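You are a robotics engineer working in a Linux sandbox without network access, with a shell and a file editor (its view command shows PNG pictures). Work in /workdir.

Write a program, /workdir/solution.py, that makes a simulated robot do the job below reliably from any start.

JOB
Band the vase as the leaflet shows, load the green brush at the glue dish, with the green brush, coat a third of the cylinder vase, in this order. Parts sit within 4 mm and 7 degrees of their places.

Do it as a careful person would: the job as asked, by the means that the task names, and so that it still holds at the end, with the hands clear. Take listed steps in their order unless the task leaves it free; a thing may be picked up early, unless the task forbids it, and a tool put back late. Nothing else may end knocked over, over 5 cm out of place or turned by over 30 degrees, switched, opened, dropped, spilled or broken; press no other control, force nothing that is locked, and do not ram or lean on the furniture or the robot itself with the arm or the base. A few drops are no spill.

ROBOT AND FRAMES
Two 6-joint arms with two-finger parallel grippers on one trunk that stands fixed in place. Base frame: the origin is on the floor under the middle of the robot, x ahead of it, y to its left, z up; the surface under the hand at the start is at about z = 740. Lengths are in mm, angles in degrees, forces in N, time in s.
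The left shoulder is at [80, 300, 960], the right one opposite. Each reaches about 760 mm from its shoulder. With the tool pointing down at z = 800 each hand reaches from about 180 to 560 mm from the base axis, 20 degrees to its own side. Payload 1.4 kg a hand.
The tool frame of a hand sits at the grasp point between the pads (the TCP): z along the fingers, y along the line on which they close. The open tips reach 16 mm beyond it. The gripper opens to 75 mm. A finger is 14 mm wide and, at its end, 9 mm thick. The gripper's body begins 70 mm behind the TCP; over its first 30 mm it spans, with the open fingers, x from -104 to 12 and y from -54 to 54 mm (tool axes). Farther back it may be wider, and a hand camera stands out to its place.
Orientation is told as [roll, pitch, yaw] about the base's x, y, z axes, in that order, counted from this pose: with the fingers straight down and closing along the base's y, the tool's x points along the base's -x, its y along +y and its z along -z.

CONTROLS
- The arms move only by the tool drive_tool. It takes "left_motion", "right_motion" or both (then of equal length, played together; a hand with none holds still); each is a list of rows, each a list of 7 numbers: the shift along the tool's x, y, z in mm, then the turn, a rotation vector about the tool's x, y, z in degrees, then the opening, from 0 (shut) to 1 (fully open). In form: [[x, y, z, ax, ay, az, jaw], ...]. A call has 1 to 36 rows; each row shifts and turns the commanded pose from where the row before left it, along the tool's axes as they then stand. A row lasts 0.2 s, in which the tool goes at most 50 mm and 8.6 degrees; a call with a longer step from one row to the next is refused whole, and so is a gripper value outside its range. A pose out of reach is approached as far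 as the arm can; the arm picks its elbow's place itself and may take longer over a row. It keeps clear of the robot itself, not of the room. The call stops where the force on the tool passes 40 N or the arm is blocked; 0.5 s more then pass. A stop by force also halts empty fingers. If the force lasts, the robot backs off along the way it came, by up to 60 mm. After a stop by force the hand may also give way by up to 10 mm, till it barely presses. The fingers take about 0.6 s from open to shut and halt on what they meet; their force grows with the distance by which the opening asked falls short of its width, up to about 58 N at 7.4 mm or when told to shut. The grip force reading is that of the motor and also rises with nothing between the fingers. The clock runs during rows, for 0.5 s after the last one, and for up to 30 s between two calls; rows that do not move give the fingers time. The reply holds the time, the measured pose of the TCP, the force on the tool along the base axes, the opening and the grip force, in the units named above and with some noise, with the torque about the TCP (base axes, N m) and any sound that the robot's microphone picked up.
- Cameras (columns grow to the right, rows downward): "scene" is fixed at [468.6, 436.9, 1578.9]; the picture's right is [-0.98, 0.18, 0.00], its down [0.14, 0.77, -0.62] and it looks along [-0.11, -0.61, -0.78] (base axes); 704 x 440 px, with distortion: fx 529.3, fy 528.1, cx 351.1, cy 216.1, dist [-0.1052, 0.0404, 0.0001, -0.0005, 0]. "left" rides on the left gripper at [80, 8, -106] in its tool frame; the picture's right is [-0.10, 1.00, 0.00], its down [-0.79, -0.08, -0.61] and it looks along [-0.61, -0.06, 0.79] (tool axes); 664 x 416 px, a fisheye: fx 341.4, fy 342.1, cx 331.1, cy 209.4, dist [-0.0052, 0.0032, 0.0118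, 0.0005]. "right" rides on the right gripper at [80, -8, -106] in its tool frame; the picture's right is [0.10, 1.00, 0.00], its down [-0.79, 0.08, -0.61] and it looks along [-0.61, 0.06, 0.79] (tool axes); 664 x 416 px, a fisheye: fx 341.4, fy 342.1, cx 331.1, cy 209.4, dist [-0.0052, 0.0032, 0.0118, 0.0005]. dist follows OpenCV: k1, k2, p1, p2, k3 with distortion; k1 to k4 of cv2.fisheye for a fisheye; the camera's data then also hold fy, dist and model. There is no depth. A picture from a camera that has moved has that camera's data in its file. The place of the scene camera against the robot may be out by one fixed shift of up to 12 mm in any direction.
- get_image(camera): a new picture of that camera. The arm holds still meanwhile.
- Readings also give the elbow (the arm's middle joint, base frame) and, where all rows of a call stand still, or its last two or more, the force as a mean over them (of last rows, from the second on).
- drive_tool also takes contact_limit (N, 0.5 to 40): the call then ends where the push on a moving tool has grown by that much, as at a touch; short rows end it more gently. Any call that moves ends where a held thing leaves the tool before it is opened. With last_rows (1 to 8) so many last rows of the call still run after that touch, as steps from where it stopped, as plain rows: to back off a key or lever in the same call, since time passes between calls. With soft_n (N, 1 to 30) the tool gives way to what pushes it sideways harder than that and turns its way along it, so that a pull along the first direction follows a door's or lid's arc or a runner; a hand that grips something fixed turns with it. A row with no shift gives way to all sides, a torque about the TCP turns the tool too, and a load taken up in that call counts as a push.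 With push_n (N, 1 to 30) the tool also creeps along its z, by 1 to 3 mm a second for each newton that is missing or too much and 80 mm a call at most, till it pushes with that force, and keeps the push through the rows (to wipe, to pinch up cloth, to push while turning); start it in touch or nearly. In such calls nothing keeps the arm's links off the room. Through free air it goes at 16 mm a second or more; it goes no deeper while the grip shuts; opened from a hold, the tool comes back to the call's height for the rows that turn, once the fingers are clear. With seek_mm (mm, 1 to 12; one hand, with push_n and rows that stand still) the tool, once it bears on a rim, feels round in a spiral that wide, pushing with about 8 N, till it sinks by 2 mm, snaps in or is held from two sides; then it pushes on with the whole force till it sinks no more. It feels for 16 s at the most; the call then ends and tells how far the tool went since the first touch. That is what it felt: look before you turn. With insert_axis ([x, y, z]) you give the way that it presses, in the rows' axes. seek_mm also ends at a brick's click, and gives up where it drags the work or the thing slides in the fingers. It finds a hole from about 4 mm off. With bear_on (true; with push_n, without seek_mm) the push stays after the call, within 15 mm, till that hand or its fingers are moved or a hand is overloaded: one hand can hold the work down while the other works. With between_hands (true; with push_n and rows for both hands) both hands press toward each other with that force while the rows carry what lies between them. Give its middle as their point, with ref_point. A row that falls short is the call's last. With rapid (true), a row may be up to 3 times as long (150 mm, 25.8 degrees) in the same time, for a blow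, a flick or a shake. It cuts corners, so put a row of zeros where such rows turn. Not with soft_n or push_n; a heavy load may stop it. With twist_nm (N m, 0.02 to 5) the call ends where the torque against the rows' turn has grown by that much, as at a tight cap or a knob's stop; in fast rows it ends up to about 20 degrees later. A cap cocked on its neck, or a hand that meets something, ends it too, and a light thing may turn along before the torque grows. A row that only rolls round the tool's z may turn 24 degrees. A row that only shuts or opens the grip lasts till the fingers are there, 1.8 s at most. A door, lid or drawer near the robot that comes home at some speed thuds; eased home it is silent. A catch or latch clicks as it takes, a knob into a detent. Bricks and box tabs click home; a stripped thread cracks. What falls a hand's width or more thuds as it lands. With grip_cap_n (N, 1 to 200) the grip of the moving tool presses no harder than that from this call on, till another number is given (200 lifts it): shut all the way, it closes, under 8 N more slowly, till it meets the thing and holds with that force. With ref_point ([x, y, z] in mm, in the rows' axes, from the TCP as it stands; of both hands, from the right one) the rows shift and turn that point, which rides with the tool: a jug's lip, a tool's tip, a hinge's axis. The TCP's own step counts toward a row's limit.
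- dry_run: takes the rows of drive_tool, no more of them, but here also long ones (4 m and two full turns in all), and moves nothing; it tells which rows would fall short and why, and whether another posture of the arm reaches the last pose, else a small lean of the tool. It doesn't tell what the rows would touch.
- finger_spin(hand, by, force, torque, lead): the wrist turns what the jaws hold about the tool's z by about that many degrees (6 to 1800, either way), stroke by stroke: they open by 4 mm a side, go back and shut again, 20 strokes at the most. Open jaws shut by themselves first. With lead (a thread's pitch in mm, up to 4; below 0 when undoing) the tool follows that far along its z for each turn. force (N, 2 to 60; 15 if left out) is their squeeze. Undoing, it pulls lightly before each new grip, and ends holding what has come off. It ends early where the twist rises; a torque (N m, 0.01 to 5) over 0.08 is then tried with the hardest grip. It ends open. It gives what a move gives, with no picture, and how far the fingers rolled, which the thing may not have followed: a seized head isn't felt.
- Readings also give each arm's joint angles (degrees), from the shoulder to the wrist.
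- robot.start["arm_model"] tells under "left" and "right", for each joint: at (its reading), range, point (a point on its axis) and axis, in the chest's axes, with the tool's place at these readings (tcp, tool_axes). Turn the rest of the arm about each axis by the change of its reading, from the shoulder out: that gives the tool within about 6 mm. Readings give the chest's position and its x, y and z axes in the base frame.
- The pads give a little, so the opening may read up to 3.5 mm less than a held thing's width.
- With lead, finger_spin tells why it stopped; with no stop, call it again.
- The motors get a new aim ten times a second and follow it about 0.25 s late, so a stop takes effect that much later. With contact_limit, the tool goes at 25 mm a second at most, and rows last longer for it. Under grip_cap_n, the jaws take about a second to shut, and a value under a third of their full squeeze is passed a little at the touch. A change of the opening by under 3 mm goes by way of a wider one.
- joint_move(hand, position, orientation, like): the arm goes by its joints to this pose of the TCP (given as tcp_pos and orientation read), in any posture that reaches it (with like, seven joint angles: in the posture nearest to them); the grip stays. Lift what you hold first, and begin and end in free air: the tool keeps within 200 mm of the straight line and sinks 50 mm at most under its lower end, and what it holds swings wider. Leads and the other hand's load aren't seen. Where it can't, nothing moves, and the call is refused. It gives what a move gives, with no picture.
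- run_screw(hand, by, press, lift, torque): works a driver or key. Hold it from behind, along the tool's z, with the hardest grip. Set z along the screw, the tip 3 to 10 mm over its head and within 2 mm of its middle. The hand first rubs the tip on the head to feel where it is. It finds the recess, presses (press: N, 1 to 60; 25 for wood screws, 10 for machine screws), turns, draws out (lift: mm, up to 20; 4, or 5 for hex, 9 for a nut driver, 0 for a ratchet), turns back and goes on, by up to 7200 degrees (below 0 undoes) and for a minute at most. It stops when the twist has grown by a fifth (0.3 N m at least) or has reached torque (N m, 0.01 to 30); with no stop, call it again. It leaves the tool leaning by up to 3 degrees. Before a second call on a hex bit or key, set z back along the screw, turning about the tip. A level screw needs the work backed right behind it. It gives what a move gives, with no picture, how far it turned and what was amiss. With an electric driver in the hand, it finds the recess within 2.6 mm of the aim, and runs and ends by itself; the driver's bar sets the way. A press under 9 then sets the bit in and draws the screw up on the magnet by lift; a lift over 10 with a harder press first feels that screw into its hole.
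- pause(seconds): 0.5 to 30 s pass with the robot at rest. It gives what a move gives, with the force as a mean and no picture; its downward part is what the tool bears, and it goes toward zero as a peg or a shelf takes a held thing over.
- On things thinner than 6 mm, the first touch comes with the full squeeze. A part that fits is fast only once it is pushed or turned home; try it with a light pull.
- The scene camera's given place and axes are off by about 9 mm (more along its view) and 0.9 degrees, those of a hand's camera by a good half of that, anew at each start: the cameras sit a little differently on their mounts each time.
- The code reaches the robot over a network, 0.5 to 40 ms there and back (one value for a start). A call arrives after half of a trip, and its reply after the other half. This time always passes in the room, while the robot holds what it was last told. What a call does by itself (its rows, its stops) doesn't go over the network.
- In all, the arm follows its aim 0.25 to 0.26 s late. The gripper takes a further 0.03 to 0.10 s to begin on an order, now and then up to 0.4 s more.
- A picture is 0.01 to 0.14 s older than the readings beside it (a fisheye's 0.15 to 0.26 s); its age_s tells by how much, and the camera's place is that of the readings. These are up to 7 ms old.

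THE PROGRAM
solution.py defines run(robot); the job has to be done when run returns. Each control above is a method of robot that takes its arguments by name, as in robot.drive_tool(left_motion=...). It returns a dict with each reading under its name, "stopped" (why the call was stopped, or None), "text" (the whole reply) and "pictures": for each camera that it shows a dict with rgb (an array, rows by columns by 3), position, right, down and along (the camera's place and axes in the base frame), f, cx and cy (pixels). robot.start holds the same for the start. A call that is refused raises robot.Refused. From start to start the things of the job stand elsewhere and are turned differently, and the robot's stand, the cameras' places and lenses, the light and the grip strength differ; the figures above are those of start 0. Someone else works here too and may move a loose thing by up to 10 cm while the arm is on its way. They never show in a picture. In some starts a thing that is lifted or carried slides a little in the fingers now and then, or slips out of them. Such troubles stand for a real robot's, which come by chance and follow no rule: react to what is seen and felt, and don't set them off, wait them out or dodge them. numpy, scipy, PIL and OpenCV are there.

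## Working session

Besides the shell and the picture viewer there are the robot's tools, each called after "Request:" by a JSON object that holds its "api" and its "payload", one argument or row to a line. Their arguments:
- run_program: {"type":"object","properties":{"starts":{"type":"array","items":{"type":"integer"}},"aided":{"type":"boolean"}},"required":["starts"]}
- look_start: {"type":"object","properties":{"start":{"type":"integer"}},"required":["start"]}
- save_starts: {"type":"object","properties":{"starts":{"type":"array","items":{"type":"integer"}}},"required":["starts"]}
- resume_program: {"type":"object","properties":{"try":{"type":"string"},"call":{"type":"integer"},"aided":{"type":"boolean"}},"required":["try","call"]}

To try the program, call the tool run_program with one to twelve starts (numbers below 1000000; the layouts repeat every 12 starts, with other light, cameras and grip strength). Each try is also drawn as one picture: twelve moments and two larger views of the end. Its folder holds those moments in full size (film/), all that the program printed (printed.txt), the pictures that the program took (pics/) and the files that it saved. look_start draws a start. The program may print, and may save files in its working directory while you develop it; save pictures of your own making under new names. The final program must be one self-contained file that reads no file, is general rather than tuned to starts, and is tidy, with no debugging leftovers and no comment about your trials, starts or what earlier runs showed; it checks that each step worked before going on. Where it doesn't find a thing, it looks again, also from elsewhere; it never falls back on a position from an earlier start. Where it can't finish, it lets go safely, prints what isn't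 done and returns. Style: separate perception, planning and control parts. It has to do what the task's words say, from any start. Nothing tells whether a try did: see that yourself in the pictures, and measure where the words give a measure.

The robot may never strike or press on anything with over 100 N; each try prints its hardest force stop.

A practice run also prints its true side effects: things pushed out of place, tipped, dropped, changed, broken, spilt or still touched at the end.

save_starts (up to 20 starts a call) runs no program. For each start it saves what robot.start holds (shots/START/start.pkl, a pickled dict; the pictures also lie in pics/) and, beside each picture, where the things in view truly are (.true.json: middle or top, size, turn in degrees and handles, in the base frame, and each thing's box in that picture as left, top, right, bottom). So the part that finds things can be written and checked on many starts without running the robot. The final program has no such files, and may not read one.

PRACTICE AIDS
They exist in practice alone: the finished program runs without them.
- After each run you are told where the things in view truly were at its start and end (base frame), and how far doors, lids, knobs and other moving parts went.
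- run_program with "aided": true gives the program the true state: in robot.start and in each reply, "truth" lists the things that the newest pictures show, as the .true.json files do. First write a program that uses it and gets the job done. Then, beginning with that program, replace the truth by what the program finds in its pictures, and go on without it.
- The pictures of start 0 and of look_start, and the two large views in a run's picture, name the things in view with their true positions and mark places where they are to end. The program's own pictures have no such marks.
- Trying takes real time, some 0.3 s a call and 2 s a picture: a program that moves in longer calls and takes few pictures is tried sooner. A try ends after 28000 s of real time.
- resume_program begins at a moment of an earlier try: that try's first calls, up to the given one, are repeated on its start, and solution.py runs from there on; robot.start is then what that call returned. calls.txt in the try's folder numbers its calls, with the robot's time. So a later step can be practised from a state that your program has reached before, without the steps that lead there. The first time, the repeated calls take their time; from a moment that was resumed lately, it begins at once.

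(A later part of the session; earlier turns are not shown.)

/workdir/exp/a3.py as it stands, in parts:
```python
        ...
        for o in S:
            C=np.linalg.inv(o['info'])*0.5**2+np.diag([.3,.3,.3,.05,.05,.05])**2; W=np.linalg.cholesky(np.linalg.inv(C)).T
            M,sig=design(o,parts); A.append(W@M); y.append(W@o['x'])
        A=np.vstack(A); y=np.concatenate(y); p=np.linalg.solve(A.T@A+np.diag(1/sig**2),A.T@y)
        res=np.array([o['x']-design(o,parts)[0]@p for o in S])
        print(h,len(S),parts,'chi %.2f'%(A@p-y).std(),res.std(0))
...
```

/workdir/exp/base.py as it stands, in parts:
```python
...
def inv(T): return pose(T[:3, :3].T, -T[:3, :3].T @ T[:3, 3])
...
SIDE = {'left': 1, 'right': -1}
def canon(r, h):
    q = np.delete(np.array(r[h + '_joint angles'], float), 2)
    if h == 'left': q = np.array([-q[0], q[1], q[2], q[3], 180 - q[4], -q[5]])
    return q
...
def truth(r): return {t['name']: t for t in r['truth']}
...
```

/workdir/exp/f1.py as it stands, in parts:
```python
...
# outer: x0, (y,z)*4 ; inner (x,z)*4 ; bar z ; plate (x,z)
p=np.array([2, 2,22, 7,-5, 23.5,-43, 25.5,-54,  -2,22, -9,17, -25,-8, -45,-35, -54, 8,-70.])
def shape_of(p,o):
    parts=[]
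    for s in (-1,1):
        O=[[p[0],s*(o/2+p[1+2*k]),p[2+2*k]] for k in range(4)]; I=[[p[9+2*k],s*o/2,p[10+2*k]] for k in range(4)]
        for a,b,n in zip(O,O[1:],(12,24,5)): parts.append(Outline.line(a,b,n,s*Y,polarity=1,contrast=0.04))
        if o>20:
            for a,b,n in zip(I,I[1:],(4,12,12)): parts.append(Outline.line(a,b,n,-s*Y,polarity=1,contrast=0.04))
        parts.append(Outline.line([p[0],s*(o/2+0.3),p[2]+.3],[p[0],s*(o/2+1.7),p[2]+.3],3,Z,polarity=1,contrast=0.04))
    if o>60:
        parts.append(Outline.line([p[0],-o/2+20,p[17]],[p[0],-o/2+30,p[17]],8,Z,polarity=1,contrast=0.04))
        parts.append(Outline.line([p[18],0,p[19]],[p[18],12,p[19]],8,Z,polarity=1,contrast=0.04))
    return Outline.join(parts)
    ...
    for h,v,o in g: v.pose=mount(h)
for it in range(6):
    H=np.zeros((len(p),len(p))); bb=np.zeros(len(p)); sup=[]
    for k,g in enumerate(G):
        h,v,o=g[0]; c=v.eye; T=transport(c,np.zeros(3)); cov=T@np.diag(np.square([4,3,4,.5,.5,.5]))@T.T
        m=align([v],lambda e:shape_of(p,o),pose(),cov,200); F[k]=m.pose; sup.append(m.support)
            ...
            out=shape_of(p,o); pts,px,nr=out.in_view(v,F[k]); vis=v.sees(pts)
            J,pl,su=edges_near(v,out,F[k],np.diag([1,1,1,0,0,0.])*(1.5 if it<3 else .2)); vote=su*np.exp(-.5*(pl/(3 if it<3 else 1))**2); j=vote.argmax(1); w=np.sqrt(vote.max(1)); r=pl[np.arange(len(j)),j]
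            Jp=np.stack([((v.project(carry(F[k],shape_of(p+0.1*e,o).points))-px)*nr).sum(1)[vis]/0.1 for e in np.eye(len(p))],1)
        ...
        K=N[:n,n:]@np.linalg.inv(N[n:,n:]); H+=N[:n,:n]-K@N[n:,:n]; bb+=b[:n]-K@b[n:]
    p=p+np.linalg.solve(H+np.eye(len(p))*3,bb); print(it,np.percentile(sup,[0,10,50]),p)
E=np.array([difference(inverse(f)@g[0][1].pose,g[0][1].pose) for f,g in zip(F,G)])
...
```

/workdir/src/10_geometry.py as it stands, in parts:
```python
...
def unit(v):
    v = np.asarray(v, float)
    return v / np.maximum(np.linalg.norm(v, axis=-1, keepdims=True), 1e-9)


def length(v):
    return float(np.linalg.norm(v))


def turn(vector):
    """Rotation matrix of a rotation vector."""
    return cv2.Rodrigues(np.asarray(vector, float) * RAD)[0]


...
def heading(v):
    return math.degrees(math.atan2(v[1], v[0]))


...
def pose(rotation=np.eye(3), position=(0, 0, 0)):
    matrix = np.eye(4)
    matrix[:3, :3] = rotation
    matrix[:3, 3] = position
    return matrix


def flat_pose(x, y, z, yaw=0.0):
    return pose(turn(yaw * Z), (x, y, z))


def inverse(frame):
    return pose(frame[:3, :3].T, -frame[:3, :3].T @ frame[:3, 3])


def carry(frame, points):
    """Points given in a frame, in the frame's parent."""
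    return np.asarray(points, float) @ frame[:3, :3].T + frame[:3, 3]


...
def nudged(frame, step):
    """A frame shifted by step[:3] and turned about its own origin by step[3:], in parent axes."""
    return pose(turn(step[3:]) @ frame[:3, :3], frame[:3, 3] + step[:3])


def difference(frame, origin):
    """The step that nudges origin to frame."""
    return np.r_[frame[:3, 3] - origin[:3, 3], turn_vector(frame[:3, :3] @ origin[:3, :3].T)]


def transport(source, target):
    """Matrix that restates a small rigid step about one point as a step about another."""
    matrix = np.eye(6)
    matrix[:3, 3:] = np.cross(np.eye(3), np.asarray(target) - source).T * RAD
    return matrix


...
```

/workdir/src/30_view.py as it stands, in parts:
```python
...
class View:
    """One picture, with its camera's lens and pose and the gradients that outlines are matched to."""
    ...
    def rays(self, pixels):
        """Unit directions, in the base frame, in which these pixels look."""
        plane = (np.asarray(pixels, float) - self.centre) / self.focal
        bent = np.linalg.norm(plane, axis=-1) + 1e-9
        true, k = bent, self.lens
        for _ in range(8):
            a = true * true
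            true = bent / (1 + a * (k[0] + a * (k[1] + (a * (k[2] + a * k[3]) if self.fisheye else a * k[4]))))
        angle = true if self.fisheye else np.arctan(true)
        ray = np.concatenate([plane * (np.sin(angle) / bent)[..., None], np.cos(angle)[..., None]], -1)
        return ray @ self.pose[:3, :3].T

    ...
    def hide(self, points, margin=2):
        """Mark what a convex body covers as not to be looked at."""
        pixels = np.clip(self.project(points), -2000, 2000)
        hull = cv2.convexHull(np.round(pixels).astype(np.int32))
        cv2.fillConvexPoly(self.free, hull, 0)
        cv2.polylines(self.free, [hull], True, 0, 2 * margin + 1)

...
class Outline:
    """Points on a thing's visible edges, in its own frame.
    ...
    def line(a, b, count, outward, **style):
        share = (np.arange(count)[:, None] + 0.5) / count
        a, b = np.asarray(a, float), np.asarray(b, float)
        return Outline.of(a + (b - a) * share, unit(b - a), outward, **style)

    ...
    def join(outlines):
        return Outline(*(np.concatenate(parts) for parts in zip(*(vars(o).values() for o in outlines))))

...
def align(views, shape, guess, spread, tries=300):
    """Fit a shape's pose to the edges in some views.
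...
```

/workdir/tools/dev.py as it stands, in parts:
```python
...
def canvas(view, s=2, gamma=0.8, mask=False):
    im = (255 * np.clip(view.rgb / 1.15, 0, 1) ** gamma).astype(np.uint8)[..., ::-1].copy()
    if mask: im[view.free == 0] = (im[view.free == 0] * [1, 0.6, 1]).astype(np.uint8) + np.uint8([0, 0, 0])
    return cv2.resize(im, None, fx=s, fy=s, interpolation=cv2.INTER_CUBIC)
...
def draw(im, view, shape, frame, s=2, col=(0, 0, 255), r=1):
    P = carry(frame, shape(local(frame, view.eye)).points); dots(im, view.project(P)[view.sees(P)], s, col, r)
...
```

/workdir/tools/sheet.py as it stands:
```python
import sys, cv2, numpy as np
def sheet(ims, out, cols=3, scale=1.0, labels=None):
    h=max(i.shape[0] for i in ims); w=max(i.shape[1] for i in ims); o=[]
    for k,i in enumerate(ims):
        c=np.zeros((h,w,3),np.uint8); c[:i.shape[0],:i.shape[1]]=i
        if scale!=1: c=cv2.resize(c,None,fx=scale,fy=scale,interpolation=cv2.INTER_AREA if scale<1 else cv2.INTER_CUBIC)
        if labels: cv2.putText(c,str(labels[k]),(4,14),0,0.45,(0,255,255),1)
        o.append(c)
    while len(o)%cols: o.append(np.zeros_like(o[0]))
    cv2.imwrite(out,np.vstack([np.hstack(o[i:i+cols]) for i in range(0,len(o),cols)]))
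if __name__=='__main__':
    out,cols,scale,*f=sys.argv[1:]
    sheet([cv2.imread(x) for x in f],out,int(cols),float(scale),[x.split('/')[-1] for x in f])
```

View /workdir/viz/a.png

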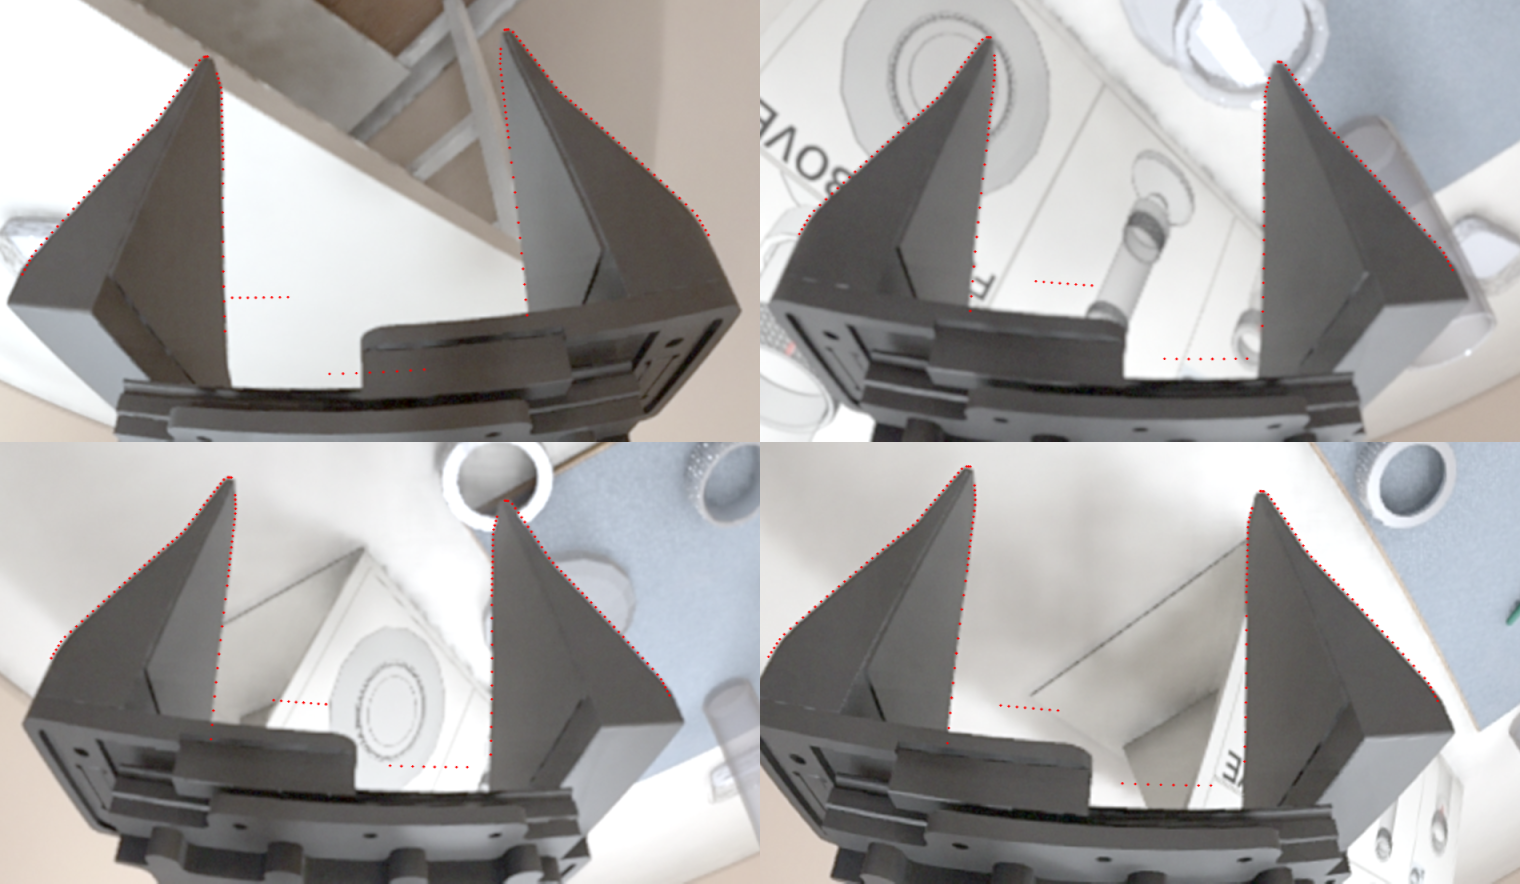

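```bash
cd /workdir; python3 - <<'EOF'
s=open('exp/f1.py').read()
s=s.replace("p=np.array([2, 2,22, 7,-5, 23.5,-43, 25.5,-54,  -2,22, -9,17, -25,-8, -45,-35, -54, 8,-70.])","p=np.array([6.5, 2.2,15.2, 6.7,-11.4, 21.8,-48.5, 23.5,-60,  0.5,17, -5.4,16.8, -18.5,2.2, -44,-36, -61, 7.5,-73.])")
s=s.replace("def shape_of(p,o):","def shape_of(p,o):\n    m=-base.SIDE[h]")
s=s.replace("[p[0],-o/2+20,p[17]],[p[0],-o/2+30,p[17]]","[p[0],m*(-o/2+15),p[17]],[p[0],m*(-o/2+30),p[17]]").replace("[p[18],0,p[19]],[p[18],12,p[19]]","[p[18],m*1,p[19]],[p[18],m*13,p[19]]")
s=s.replace("(1.5 if it<3 else .2)","(3 if it<3 else .2)").replace("(3 if it<3 else 1)","(6 if it<2 else 3 if it<4 else 1)").replace("range(6):\n    H","range(8):\n    H").replace("np.eye(len(p))*3","np.eye(len(p))*1")
open('exp/f1.py','w').write(s)
EOF
python3 exp/f1.py
```

```text
0 [0.39 0.69 0.77] [  7.88   2.35  15.27   6.82 -11.54  22.27 -50.    22.89 -59.83   0.47  16.07  -3.2   16.3  -16.33   2.44 -42.78 -37.11 -62.79   5.12 -71.65]
1 [0.39 0.72 0.79] [  8.99   2.37  14.9    6.79 -11.96  22.24 -50.85  22.68 -59.57   0.41  15.96  -1.98  15.91 -14.82   2.66 -42.09 -37.84 -63.61   2.07 -70.18]
2 [0.69 0.75 0.82] [  9.3    2.41  14.89   6.8  -12.08  22.17 -51.09  22.58 -59.39   0.39  16.21  -1.79  15.99 -14.44   2.48 -42.05 -38.13 -63.86   2.35 -70.34]
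3 [0.7  0.75 0.83] [  9.47   2.42  14.84   6.8  -12.13  22.15 -51.13  22.59 -59.2    0.38  16.22  -1.7   15.9  -14.28   2.42 -42.05 -38.39 -63.93   2.55 -70.4 ]
4 [0.7  0.74 0.83] [  9.43   2.35  14.56   6.76 -12.27  22.06 -50.92  22.44 -59.19   0.39  16.14  -1.91  15.72 -14.31   2.42 -42.13 -38.54 -63.98   2.42 -70.42]
5 [0.71 0.76 0.83] [  9.34   2.3   14.34   6.72 -12.4   22.02 -50.86  22.14 -59.16   0.4   16.06  -2.11  15.61 -14.43   2.36 -42.24 -38.67 -64.04   2.33 -70.49]
6 [0.72 0.77 0.84] [  9.28   2.25  14.13   6.67 -12.54  21.96 -50.86  21.95 -59.12   0.42  15.98  -2.27  15.55 -14.59   2.28 -42.35 -38.8  -64.11   2.24 -70.54]
7 [0.72 0.77 0.84] [  9.24   2.21  13.97   6.64 -12.66  21.9  -50.86  21.89 -59.07   0.43  15.92  -2.37  15.51 -14.7    2.21 -42.46 -38.93 -64.18   2.19 -70.6 ]
[ 0.27 -0.42  0.21 -0.11  0.8  -0.05] [2.86 3.08 6.02 0.28 0.38 0.31] [ 8.33  8.96 12.99  1.45  0.81  0.66] [ 3.14 -0.13 -7.57 -0.27  1.17 -0.05] [ 2.95 -0.73 -7.61 -0.37  1.24 -0.26]
[-0.16  0.47 -0.63 -0.07  0.75  0.24] [ 0.61 -1.31  1.28 -0.14  0.83 -0.34]
```

```bash
cd /workdir; python3 - <<'EOF'
s=open('exp/f1.py').read()
s=s.replace("p=np.array([6.5, 2.2,15.2, 6.7,-11.4, 21.8,-48.5, 23.5,-60,  0.5,17, -5.4,16.8, -18.5,2.2, -44,-36, -61, 7.5,-73.])","p=np.array([7.5, 2.3,15, 6.7,-11.6, 22.2,-49.5, 23.5,-60,  0.5,16, -3,16, -16,2.4, -43,-37, -62.5, 3,-70.])")
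s=s.replace("np.square([4,3,4,.5,.5,.5])","np.square([4,3,4.5,.3,.05,.3])").replace("range(8):\n    H","range(5):\n    H").replace("(3 if it<3 else .2)","(2 if it<2 else .2)").replace("(6 if it<2 else 3 if it<4 else 1)","(3 if it<2 else 1)")
s=s.replace("    p=p+np.linalg","    E=np.array([difference(inverse(f)@g[0][1].pose,g[0][1].pose) for f,g in zip(F,G)]).mean(0); p[[0,9,11,13,15,18]]-=E[0]*.7; p[[2,4,6,8,10,12,14,16,17,19]]-=E[2]*.7\n    p=p+np.linalg")
open('exp/f1.py','w').write(s)
EOF
python3 exp/f1.py
```

```text
0 [0.55 0.61 0.67] [  8.16   2.08  12.35   6.74 -13.72  22.55 -51.72  23.3  -61.33   0.65  14.3   -3.22  14.37 -15.79   0.63 -42.01 -39.31 -64.72   1.31 -71.43]
1 [0.68 0.73 0.79] [  7.69   2.06  12.26   6.72 -13.8   22.61 -51.99  23.26 -61.25   0.28  14.41  -3.9   14.33 -16.41   0.55 -42.62 -39.51 -64.87   0.99 -71.67]
2 [0.36 0.72 0.79] [  7.6    2.09  12.46   6.74 -13.61  22.54 -51.61  23.19 -61.17   0.2   14.57  -4.01  14.4  -16.42   0.7  -42.79 -39.57 -64.77   0.68 -71.45]
3 [0.36 0.72 0.79] [  7.53   2.12  12.57   6.76 -13.51  22.52 -51.39  22.96 -61.14   0.15  14.62  -4.07  14.41 -16.44   0.77 -42.94 -39.69 -64.71   0.59 -71.38]
4 [0.36 0.73 0.8 ] [  7.5    2.13  12.63   6.77 -13.47  22.52 -51.33  22.67 -61.1    0.12  14.65  -4.11  14.43 -16.44   0.82 -43.07 -39.83 -64.68   0.56 -71.35]
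[ 0.06 -0.28 -0.02 -0.08 -0.   -0.01] [2.89 3.14 5.91 0.05 0.27 0.3 ] [ 6.44  8.73 12.63  0.13  0.62  0.6 ] [ 3.53 -0.07 -7.45 -0.27  0.06 -0.01] [ 3.54 -0.03 -7.47 -0.26  0.04  0.02]
[-0.5   0.55 -0.8  -0.02 -0.01  0.23] [ 0.51 -1.12  0.99 -0.13 -0.   -0.25]
```

View /workdir/viz/a.png

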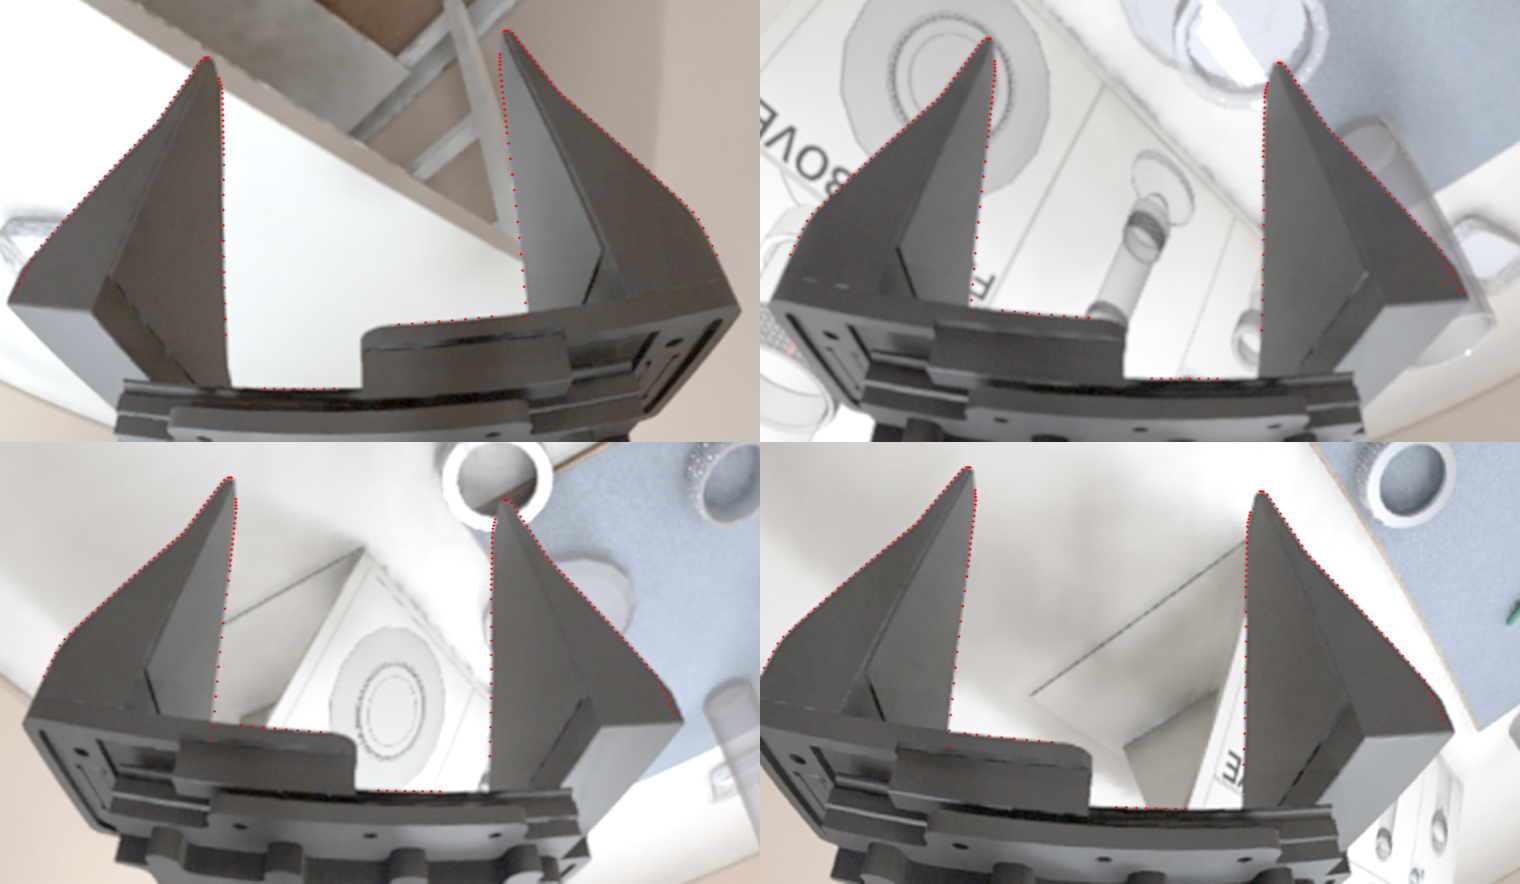

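```bash
cd /workdir; cat > src/20_body.py <<'EOF'

# ======================================================================================
# The robot's body
# ======================================================================================

HANDS = ("left", "right")
SIDE = {"left": 1, "right": -1}
OTHER = {"left": "right", "right": "left"}
FULL_OPENING = 75.0
FINGERS_DOWN = np.diag([-1.0, 1.0, -1.0])

UPPER_ARM, FOREARM, WRIST_LINK = 264.0, np.array([-60.0, 0.0, 245.0]), 73.8
WRIST_TO_TCP = np.array([44.2, 0.0, 166.5])
JOINT_AXES = np.array([Z, Y, Y, Y, X, Z])
JOINT_ZERO = np.array([0, 0, 0, 0, 90.0, 0])
JOINT_LOW = np.array([-145.0, -85.0, 22.0, -85.0, 6.0, -115.0])
JOINT_HIGH = np.array([145.0, 115.0, 170.0, 86.0, 174.0, 115.0])
LINK_MASSES = [(1, (0, 0, 132), 1.0), (2, (-50, 0, 130), 0.9), (3, (20, 0, 50), 0.45),
               (4, (0, 0, 30), 0.35), (5, (0, 0, 70), 0.55)]


def tool_rotation(yaw, tilt=0.0, lean=0.0):
    """Fingers down with the camera behind them as seen along `yaw`, then tilted that way and leant to its left."""
    return turn(yaw * Z) @ turn(-tilt * Y) @ turn(lean * X) @ FINGERS_DOWN


def read_pose(reply, hand):
    rotation = Rotation.from_euler("xyz", reply[hand + "_orientation"], degrees=True).as_matrix()
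    return pose(rotation @ FINGERS_DOWN, reply[hand + "_tcp_pos"])


def link_frames(hand, joints):
    """Frames of the six joints and of the tool. Both arms count their angles as the right one does."""
    offsets = [(60, 300 * SIDE[hand], 960), 20 * X, UPPER_ARM * Z, FOREARM, WRIST_LINK * Z, 0 * Z]
    frames = [pose()]
    for offset, axis, angle in zip(offsets, JOINT_AXES, joints - JOINT_ZERO):
        frames.append(frames[-1] @ pose(turn(axis * angle), offset))
    return frames[1:] + [frames[-1] @ pose(position=WRIST_TO_TCP)]


def tool_pose(hand, joints):
    return link_frames(hand, joints)[-1]


def solve_joints(hand, tool, slack=0.0):
    """Joint angles that give a tool pose, or None where it is out of reach."""
    wrist = carry(tool, -WRIST_TO_TCP) - (60, 300 * SIDE[hand], 960)
    swing = heading(wrist)
    rotation = turn(-swing * Z) @ tool[:3, :3]
    pitch = math.atan2(rotation[0, 2], rotation[2, 2]) % (2 * math.pi)
    out = math.hypot(wrist[0], wrist[1]) - 20 - WRIST_LINK * math.sin(pitch)
    up = wrist[2] - WRIST_LINK * math.cos(pitch)
    fore = math.hypot(FOREARM[0], FOREARM[2])
    cosine = (out ** 2 + up ** 2 - UPPER_ARM ** 2 - fore ** 2) / (2 * UPPER_ARM * fore)
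    if abs(cosine) > 1:
        return None
    bend = math.acos(cosine)
    shoulder = math.atan2(out, up) - math.atan2(fore * math.sin(bend), UPPER_ARM + fore * cosine)
    elbow = bend + math.atan2(-FOREARM[0], FOREARM[2])
    sideways = math.asin(min(max(-rotation[1, 2], -1), 1))
    roll = math.atan2(rotation[1, 0], rotation[1, 1])
    joints = np.r_[swing, np.degrees([shoulder, elbow, pitch - shoulder - elbow, sideways, roll])] + JOINT_ZERO
    return joints if np.all(joints >= JOINT_LOW - slack) and np.all(joints <= JOINT_HIGH + slack) else None


def joint_jacobian(frames, point):
    """Step of a frame at `point` on the tool per degree of each joint."""
    axes = np.array([frame[:3, :3] @ axis for frame, axis in zip(frames, JOINT_AXES)])
    levers = point - np.array([frame[:3, 3] for frame in frames[:6]])
    return np.r_[np.cross(axes, levers).T * RAD, axes.T]


def gravity_torques(frames):
    """The arm's own weight on each joint, in N m."""
    torques = np.zeros(6)
    for link, centre, mass in LINK_MASSES:
        lift = joint_jacobian(frames, carry(frames[link], centre))[2] / RAD
        torques[:link + 1] -= 9.81e-3 * mass * lift[:link + 1]
    return torques


def nominal_mount(hand):
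    """The hand camera's pose in the tool frame."""
    side = SIDE[hand]
    axes = [[-0.0974 * side, 0.9952, 0], [-0.7871, -0.0769 * side, -0.612], [-0.6091, -0.0597 * side, 0.7908]]
    left, _, right = np.linalg.svd(np.transpose(axes))
    return pose(left @ right, (79.5, 7.75 * side, -107.1))


def box_points(xs, ys, zs):
    return np.array(list(itertools.product(xs, ys, zs)), float)


def gripper_hulls(hand, opening):
    """Convex pieces that cover the gripper as its own camera sees it, in the tool frame."""
    tip = [(7.5, 0, 15.5), (7.5, 2.2, 14.5), (-4, 0, 15.5), (-16.4, 0, 1.6)]
    waist = [(7.5, 0, -12.7), (7.5, 6.8, -12.7), (-25.5, 0, -12.7)]
    root = [(7.5, 22.5, -50.5), (7.5, 26, -68), (7.5, 0, -68), (-62, 0, -68), (-62, 26, -68)]
    hulls = [(np.array(piece) + opening / 2 * Y) * [1, side, 1] for piece in (tip + waist, waist + root) for side in (-1, 1)]
    bar = box_points((0, 7.5), SIDE[hand] * (opening / 2 + np.linspace(-36, 26, 6)), (-64, -76))
    return hulls + [bar, box_points((-100, 1), np.linspace(-50, 50, 7), (-70.5, -100))]

EOF
cat > src/35_shapes.py <<'EOF'

# ======================================================================================
# Perception: what the things look like
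# ======================================================================================

TABLE_Z = 740.0
BOARD_HALF, BOARD_THICKNESS = np.array([200.0, 110.0]), 8.0


def finger_shape(hand, opening):
    """The fingers' outline as the hand's camera sees it, in the tool frame."""
    outer = np.array([(7.5, 2.1, 13.4), (7.5, 6.8, -12.7), (7.5, 22.5, -50.5)])
    inner = np.array([(0.1, 0, 15.4), (-4.1, 0, 15.2), (-16.4, 0, 1.6), (-43.1, 0, -39.0)])
    tip = np.array([(7.5, 0.3, 13.7), (7.5, 1.7, 13.7)])
    style = dict(polarity=1, contrast=0.04)
    lines = []
    for side in (-1, 1):
        for corners, counts, outward in ((outer, (12, 24), side * Y), (inner, (4, 12, 10), -side * Y), (tip, (3,), Z)):
            corners = (corners + opening / 2 * Y) * [1, side, 1]
            lines += [Outline.line(a, b, count, outward, **style) for a, b, count in zip(corners, corners[1:], counts)]
    side = SIDE[hand]
    lines.append(Outline.line((7.5, side * (opening / 2 - 15), -63.9), (7.5, side * (opening / 2 - 30), -63.9), 8, Z, **style))
    lines.append(Outline.line((0.6, -side, -70.55), (0.6, -13 * side, -70.55), 8, Z, **style))
    outline = Outline.join(lines)
    return lambda eye: outline


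def board_shape(eye):
    """The board against the table; its frame is in the middle of its top."""
    corners = np.c_[BOARD_HALF * [[1, 1], [-1, 1], [-1, -1], [1, -1]], np.zeros(4)]
    lines = []
    for a, b in zip(corners, np.roll(corners, -1, axis=0)):
        outward = np.cross(unit(b - a), Z)
        drop = BOARD_THICKNESS * Z * ((eye - a) @ outward > 0)
        lines.append(Outline.line(a - drop, b - drop, int(length(b - a) / 6), outward, polarity=1, contrast=0.05))
    return Outline.join(lines)

EOF
cat >> tools/dev.py <<'EOF'
def fit_mount(view, hand, opening):
    view.pose = nominal_mount(hand); T = transport(view.eye, np.zeros(3))
    m = align([view], finger_shape(hand, opening), pose(), T @ np.diag(np.square([4.5, 3.5, 5, .3, .05, .3])) @ T.T, 800)
    view.pose = view.given
    return inverse(m.pose) @ nominal_mount(hand), m.support
def mask_hand(view, hand, mount, opening):
    tool = view.pose @ inverse(mount)
    for hull in gripper_hulls(hand, opening): view.hide(carry(tool, hull))
EOF
cat > exp/a2.py <<'EOF'
exec(open('/workdir/tools/dev.py').read())
sys.path.insert(0,'/workdir/exp'); import base
D=pickle.load(open(sys.argv[1]+'/log.pkl','rb')); B=base.truth(D['start'])['vase project board']; board=flat_pose(*B['centre'][:2],748,B['yaw'])
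M={h:fit_mount(View(D['start']['pictures'][h]),h,D['start'][h+'_opening']) for h in HANDS}; print({h:(M[h][0][:3,3]-nominal_mount(h)[:3,3],M[h][1]) for h in HANDS})
out=[]; prevq={h:base.canon(D['start'],h) for h in SIDE}; sgn={h:np.zeros(6) for h in SIDE}; ims=[]; t0=time.time()
for k,e in enumerate(D['log']):
    if e['kind']=='move':
        for h in SIDE:
            q=base.canon(e,h); d=q-prevq[h]; sgn[h]=np.clip(sgn[h]+d/0.5,-1,1); prevq[h]=q
    if e['kind']!='pic' or e['cam']=='scene': continue
    h=e['cam']; v=View(e['pictures'][h]); q=solve_joints(h,v.given@inverse(nominal_mount(h)),10); mask_hand(v,h,M[h][0],e['state'][h+'_opening'])
    T=transport(v.eye,board[:3,3]); m=align([v],board_shape,board,T@np.diag(np.square([8,8,8,2,2,2.5]))@T.T,1500)
    true=board@inverse(m.pose)@v.pose; info=T.T@m.information@T; sd=np.sqrt(np.diag(np.linalg.inv(info+1e-6*np.eye(6))))*.5
    if m.support<.5 or len(ims)<1: im=canvas(v,1,mask=True); draw(im,v,board_shape,m.pose,1); ims.append(im)
    if m.support>.5 and m.seen>50: out.append(dict(h=h,q=q,T0=v.given,T=true,info=info,sgn=sgn[h].copy(),x=difference(true,v.given),k=k,sd=sd,sup=m.support,mount=M[h][0]))
pickle.dump(out,open(sys.argv[1]+'/poses.pkl','wb')); print(len(out),np.percentile([o['sup'] for o in out],[0,25,50,75]),time.time()-t0)
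sheet(ims[:9],'viz/a.png',3,0.75)
EOF
python3 exp/a2.py runs/007_start7; sed -i "s/o\['info'\])\*0.5/o['info']+1e-6*np.eye(6))*0.5/; s/res=np.array(\[o\['x'\]-design(o,parts)\[0\]@p for o in S\])/res=np.array([o['x']-design(o,parts)[0]@p for o in S if o['sd'][:3].max()<2])/" exp/a3.py; python3 exp/a3.py runs/007_start7
```

```text
{'left': (array([-2.94, -1.16,  2.68]), 0.8311770912258479), 'right': (array([ 3.53,  0.37, -6.67]), 0.8312026942840238)}
99 [0.54 0.66 0.71 0.76] 19.122119665145874
left 49 ['off', 'board'] chi 8.01 [3.29 2.91 2.62 0.7  0.47 0.33]
left 49 ['off', 'mount', 'board'] chi 6.95 [3.38 3.13 2.51 0.67 0.61 0.37]
[[-0.77 -0.07  0.66 -2.22 -0.03  0.55]
 [-0.78  0.35 -1.09  0.61 -0.43  0.  ]
 [-3.6   3.06  0.44  0.61 -0.45 -0.3 ]]
left 49 ['off', 'mount', 'board', 'base'] chi 6.94 [3.37 3.12 2.48 0.69 0.6  0.38]
left 49 ['off', 'mount', 'board', 'flex'] chi 6.81 [3.44 2.85 2.67 0.64 0.65 0.35]
left 49 ['off', 'mount', 'board', 'dir'] chi 6.33 [3.54 3.07 2.23 0.57 0.6  0.3 ]
left 49 ['off', 'mount', 'board', 'gsign'] chi 6.83 [3.39 3.22 2.36 0.67 0.59 0.37]
left 49 ['off', 'mount', 'board', 'gain'] chi 6.34 [3.54 2.78 2.6  0.54 0.69 0.34]
left 49 ['off', 'mount', 'board', 'sin'] chi 6.01 [3.26 2.85 2.56 0.5  0.67 0.34]
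left 49 ['off', 'mount', 'board', 'flex', 'dir', 'gsign'] chi 5.97 [3.26 2.88 2.38 0.56 0.62 0.28]
[[-0.66  0.88 -1.51 -1.49  0.22  0.79]
 [-1.44 -0.12 -2.4   0.41 -0.34  0.02]
 [-5.04  4.17  0.04  0.44 -0.71 -0.14]
 [ 0.   -0.03  0.28 -1.86  0.59 -0.  ]
 [-0.1  -0.12  0.   -0.28 -0.01 -0.29]
 [ 0.    0.1  -0.17  0.47 -0.13 -0.  ]]
left 49 ['off', 'mount', 'board', 'flex', 'dir', 'gsign', 'sin', 'base'] chi 5.09 [2.91 2.63 2.29 0.43 0.53 0.3 ]
right 50 ['off', 'board'] chi 5.22 [2.71 2.83 1.55 0.34 0.32 0.3 ]
right 50 ['off', 'mount', 'board'] chi 2.44 [1.6  1.31 1.05 0.25 0.27 0.22]
[[ -0.07  -0.05   0.84   0.15   0.51  -3.27]
 [  2.11  -0.25 -10.18  -0.3    0.32  -0.09]
 [  4.23   3.06   1.64  -0.36   0.01   0.2 ]]
right 50 ['off', 'mount', 'board', 'base'] chi 2.40 [1.62 1.41 1.07 0.28 0.26 0.23]
right 50 ['off', 'mount', 'board', 'flex'] chi 2.35 [1.58 1.17 1.09 0.24 0.27 0.22]
right 50 ['off', 'mount', 'board', 'dir'] chi 1.95 [1.58 1.17 1.05 0.2  0.24 0.1 ]
right 50 ['off', 'mount', 'board', 'gsign'] chi 2.41 [1.59 1.28 1.06 0.26 0.27 0.22]
right 50 ['off', 'mount', 'board', 'gain'] chi 2.24 [1.59 1.2  1.17 0.21 0.26 0.17]
right 50 ['off', 'mount', 'board', 'sin'] chi 2.24 [1.56 1.18 1.17 0.21 0.26 0.18]
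right 50 ['off', 'mount', 'board', 'flex', 'dir', 'gsign'] chi 1.78 [1.62 0.99 1.   0.17 0.24 0.11]
[[-0.16 -0.15  0.62  0.37  0.4  -3.36]
 [ 2.46 -0.06 -8.85 -0.26  0.27 -0.1 ]
 [ 3.12  2.25  1.17 -0.37 -0.01  0.16]
 [ 0.    0.03 -0.08  0.35 -0.61  0.  ]
 [-0.11 -0.08  0.01 -0.06 -0.11 -0.19]
 [ 0.   -0.02  0.07  0.09  0.07  0.  ]]
right 50 ['off', 'mount', 'board', 'flex', 'dir', 'gsign', 'sin', 'base'] chi 1.68 [1.57 0.92 0.95 0.16 0.22 0.12]
```

View /workdir/viz/a.png

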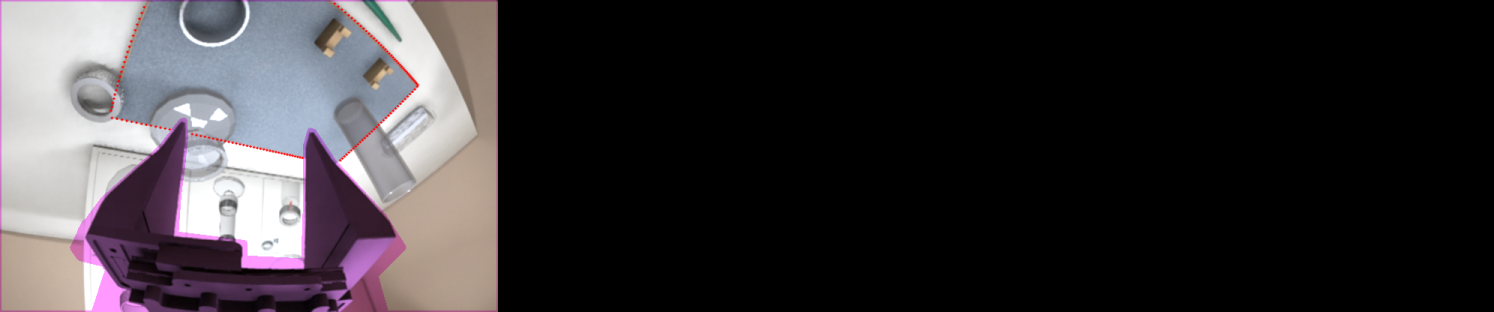

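```bash
cd /workdir; cat > exp/a3.py <<'EOF'
exec(open('/workdir/tools/dev.py').read())
from scipy.optimize import least_squares
O=pickle.load(open(sys.argv[1]+'/poses.pkl','rb')); C0=np.array([445,-14,748.])
SIG={'off':[2]*6,'mount':[1,1,1,.4,.4,.4],'board':[.5,.5,.5,.1,.1,.3],'base':[5,5,5,1,1,1],'flex':[1]*6,'dir':[.5]*6,'gsign':[.5]*6,'gain':[1]*6,'sin':[1]*12,'sin2':[1]*12,'len':[3]*6}
for o in O:
    o['tau']=gravity_torques(link_frames(o['h'],o['q'])); C=np.linalg.inv(o['info']+1e-6*np.eye(6))*0.7**2+np.diag([.3,.3,.3,.05,.05,.05])**2; o['W']=np.linalg.cholesky(np.linalg.inv(C)).T
def model(o,P):
    q=o['q']; g=lambda k,n=6:P.get(k,np.zeros(n)); r=q*RAD
    qq=q+g('off')+g('flex')*o['tau']+g('dir')*o['sgn']+g('gsign')*np.tanh(o['tau']/.05)+g('gain')*(q-[0,30,90,50,90,0])/57+g('sin',12)[:6]*np.sin(r)+g('sin',12)[6:]*np.cos(r)+g('sin2',12)[:6]*np.sin(2*r)+g('sin2',12)[6:]*np.cos(2*r)
    F=link_frames(o['h'],qq); m=g('mount'); T=F[-1]@nudged(o['mount'],m); L=g('len')
    T[:3,3]+=F[1][:3,2]*L[0]+F[2][:3,2]*L[1]+F[2][:3,0]*L[2]+F[3][:3,2]*L[3]+F[0][:3,1]*L[4]+F[0][:3,0]*L[5]
    for k,c in (('base',F[0][:3,3]),('board',C0)): T=nudged(pose(position=c),g(k))@pose(position=-c)@T
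    return T
for h in SIDE:
    S=[o for o in O if o['h']==h]
    for parts in (['off','mount','board'],['dir'],['dir','flex'],['dir','base'],['dir','len'],['dir','gain'],['dir','sin'],['dir','sin2'],['dir','gsign'],['dir','flex','base','len','sin']):
        if 'off' not in parts: parts=['off','mount','board']+parts
        sig=np.concatenate([SIG[k] for k in parts]); sp=np.cumsum([len(SIG[k]) for k in parts])[:-1]
        def res(x): P=dict(zip(parts,np.split(x,sp))); return np.array([difference(o['T'],model(o,P)) for o in S])
        x=np.zeros(len(sig)); w=np.ones(len(S)); W=np.array([o['W'] for o in S])
        for it in range(3):
            r=res(x); J=np.stack([(res(x+1e-2*e)-r)/1e-2 for e in np.eye(len(x))],-1); A=W@J; y=np.einsum('nij,nj->ni',W,r); d=np.zeros(len(x))
            for k in range(8):
                d=-np.linalg.solve(np.einsum('n,nia,nib->ab',w,A,A)+np.diag(1/sig**2),np.einsum('n,nia,ni->a',w,A,y)+x/sig**2); chi=np.sqrt(((y+A@d)**2).mean(1)); w=1/(1+(chi/2)**2)
            x=x+d
        r=res(x); good=np.array([o['sd'][:3].max()<2 for o in S])&(chi<4)
        print(h,parts[3:],'chi',np.percentile(chi,[25,50,75,90]),'rms',r[good].std(0),good.sum())
        if len(parts) in(4,8): print(x.reshape(-1,6)); print([(o['k'],round(c,1),round(o['sup'],2)) for o,c in zip(S,chi.tolist()) if c>3])
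EOF
python3 exp/a3.py runs/007_start7
```

```text
left [] chi [2.13 2.76 3.76 6.39] rms [1.57 1.41 1.59 0.18 0.3  0.29] 21
left ['dir'] chi [1.34 1.85 3.25 6.3 ] rms [1.59 1.31 1.29 0.17 0.25 0.17] 22
[[-0.43  0.65  0.   -2.2   0.58  1.39]
 [ 1.58  0.71 -5.68  0.17 -0.32 -0.15]
 [-4.37  3.3   0.91  0.24 -0.59  0.47]
 [-0.15  0.01 -0.01 -0.05 -0.09 -0.23]]
[(178, 3.3, 0.7), (194, 3.2, 0.82), (198, 3.4, 0.66), (208, 3.1, 0.55), (212, 4.4, 0.55), (216, 6.7, 0.8), (234, 3.7, 0.73), (244, 6.2, 0.66), (248, 5.7, 0.64), (250, 5.4, 0.71), (254, 5.8, 0.71), (270, 24.9, 0.56), (272, 23.2, 0.55), (274, 23.2, 0.54), (285, 23.1, 0.54)]
left ['dir', 'flex'] chi [1.21 1.8  3.4  6.52] rms [1.43 1.54 1.31 0.19 0.21 0.17] 21
left ['dir', 'base'] chi [1.02 1.65 3.19 6.49] rms [1.6  1.31 1.   0.19 0.23 0.16] 22
left ['dir', 'len'] chi [1.21 1.68 3.07 5.53] rms [1.48 1.41 1.57 0.27 0.24 0.19] 23
left ['dir', 'gain'] chi [1.12 1.79 3.32 6.32] rms [1.44 1.48 1.32 0.18 0.22 0.17] 21
left ['dir', 'sin'] chi [1.19 1.74 3.23 6.05] rms [1.53 1.47 1.38 0.18 0.23 0.17] 21
left ['dir', 'sin2'] chi [1.21 1.74 3.39 6.1 ] rms [1.47 1.46 1.37 0.19 0.24 0.16] 21
left ['dir', 'gsign'] chi [1.37 1.87 3.26 6.31] rms [1.59 1.31 1.29 0.17 0.25 0.17] 22
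left ['dir', 'flex', 'base', 'len', 'sin'] chi [0.96 1.41 2.64 4.66] rms [1.98 2.25 1.59 0.29 0.2  0.24] 25
[[ -0.05  -2.09   1.15  -1.59   0.67   1.35]
 [  1.9    0.77  -2.54   0.15  -0.36  -0.17]
 [ -0.13   0.05   0.01  -0.    -0.03   0.15]
 [ -0.13  -0.06  -0.02  -0.06  -0.09  -0.22]
 [  0.     0.34  -0.09   0.47   1.07   0.  ]
 [-13.17   4.59   1.26   0.    -0.92  -0.01]
 [  5.89   2.41   0.85  10.48  -0.4    3.83]
 [ -0.31  -1.42  -0.34  -0.14  -0.09   0.02]
 [ -0.32  -0.12   0.2    0.6   -0.12   0.05]]
[(216, 3.3, 0.8), (234, 3.0, 0.73), (244, 5.2, 0.66), (248, 4.5, 0.64), (250, 3.9, 0.71), (254, 4.1, 0.71), (270, 25.5, 0.56), (272, 23.7, 0.55), (274, 23.8, 0.54), (285, 23.7, 0.54)]
right [] chi [1.62 1.95 2.54 2.93] rms [1.61 1.19 1.06 0.23 0.26 0.22] 34
right ['dir'] chi [1.16 1.5  2.11 2.44] rms [1.55 1.13 1.1  0.2  0.25 0.1 ] 35
[[-0.12  0.33  0.16  0.43  0.47 -3.37]
 [-0.68 -0.03 -3.4  -0.11  0.21 -0.11]
 [ 2.77  1.98  0.99 -0.34 -0.01  0.23]
 [-0.12 -0.07  0.   -0.06 -0.06 -0.17]]
[(74, 3.4, 0.74), (78, 3.2, 0.74)]
right ['dir', 'flex'] chi [1.01 1.3  1.87 2.42] rms [1.61 1.03 1.07 0.17 0.26 0.11] 35
right ['dir', 'base'] chi [1.08 1.43 1.84 2.38] rms [1.55 1.24 1.08 0.22 0.23 0.11] 35
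right ['dir', 'len'] chi [1.14 1.52 1.86 2.31] rms [1.56 1.03 1.1  0.2  0.24 0.11] 35
right ['dir', 'gain'] chi [0.99 1.26 1.94 2.41] rms [1.61 1.15 1.11 0.17 0.26 0.11] 35
right ['dir', 'sin'] chi [1.   1.26 1.64 2.48] rms [1.57 1.13 1.13 0.18 0.26 0.11] 35
right ['dir', 'sin2'] chi [1.06 1.27 1.58 2.39] rms [1.57 1.12 1.16 0.18 0.26 0.1 ] 35
right ['dir', 'gsign'] chi [1.13 1.45 1.87 2.23] rms [1.58 1.1  1.09 0.19 0.25 0.1 ] 35
right ['dir', 'flex', 'base', 'len', 'sin'] chi [0.85 1.1  1.67 2.26] rms [1.61 0.95 0.99 0.14 0.23 0.12] 35
[[ 0.5   0.89  0.75  0.14  0.11 -3.37]
 [-0.82  0.09 -1.31 -0.07  0.2  -0.15]
 [ 0.04  0.04  0.02 -0.01  0.01 -0.  ]
 [-0.13 -0.08  0.04 -0.02 -0.12 -0.17]
 [ 0.   -0.03 -0.13  0.54  0.45  0.  ]
 [ 4.31  3.69  1.81 -0.03 -0.58  0.12]
 [-0.67 -0.37  0.41 -1.54 -1.04  0.47]
 [-0.19  0.46  0.25  0.17  0.28 -0.02]
 [-0.61 -0.35  0.    0.35  0.17 -0.06]]
[(24, 3.1, 0.71), (74, 3.1, 0.74)]
```

```bash
cd /workdir; cat > exp/a5.py <<'EOF'
exec(open('/workdir/tools/dev.py').read())
D=pickle.load(open('runs/007_start7/log.pkl','rb')); O={o['k']:o for o in pickle.load(open('runs/007_start7/poses.pkl','rb'))}; board=flat_pose(445,-14,748,-135)
ims=[]
for k in (270,216,244,250):
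    o=O[k]; v=View(D['log'][k]['pictures'][o['h']]); v.pose=o['T']; im=canvas(v,2); draw(im,v,board_shape,board,2); ims.append(im[:560,150:1150])
sheet(ims,'viz/a.png',2,0.85)
EOF
python3 exp/a5.py
```

```text
(no output)
```

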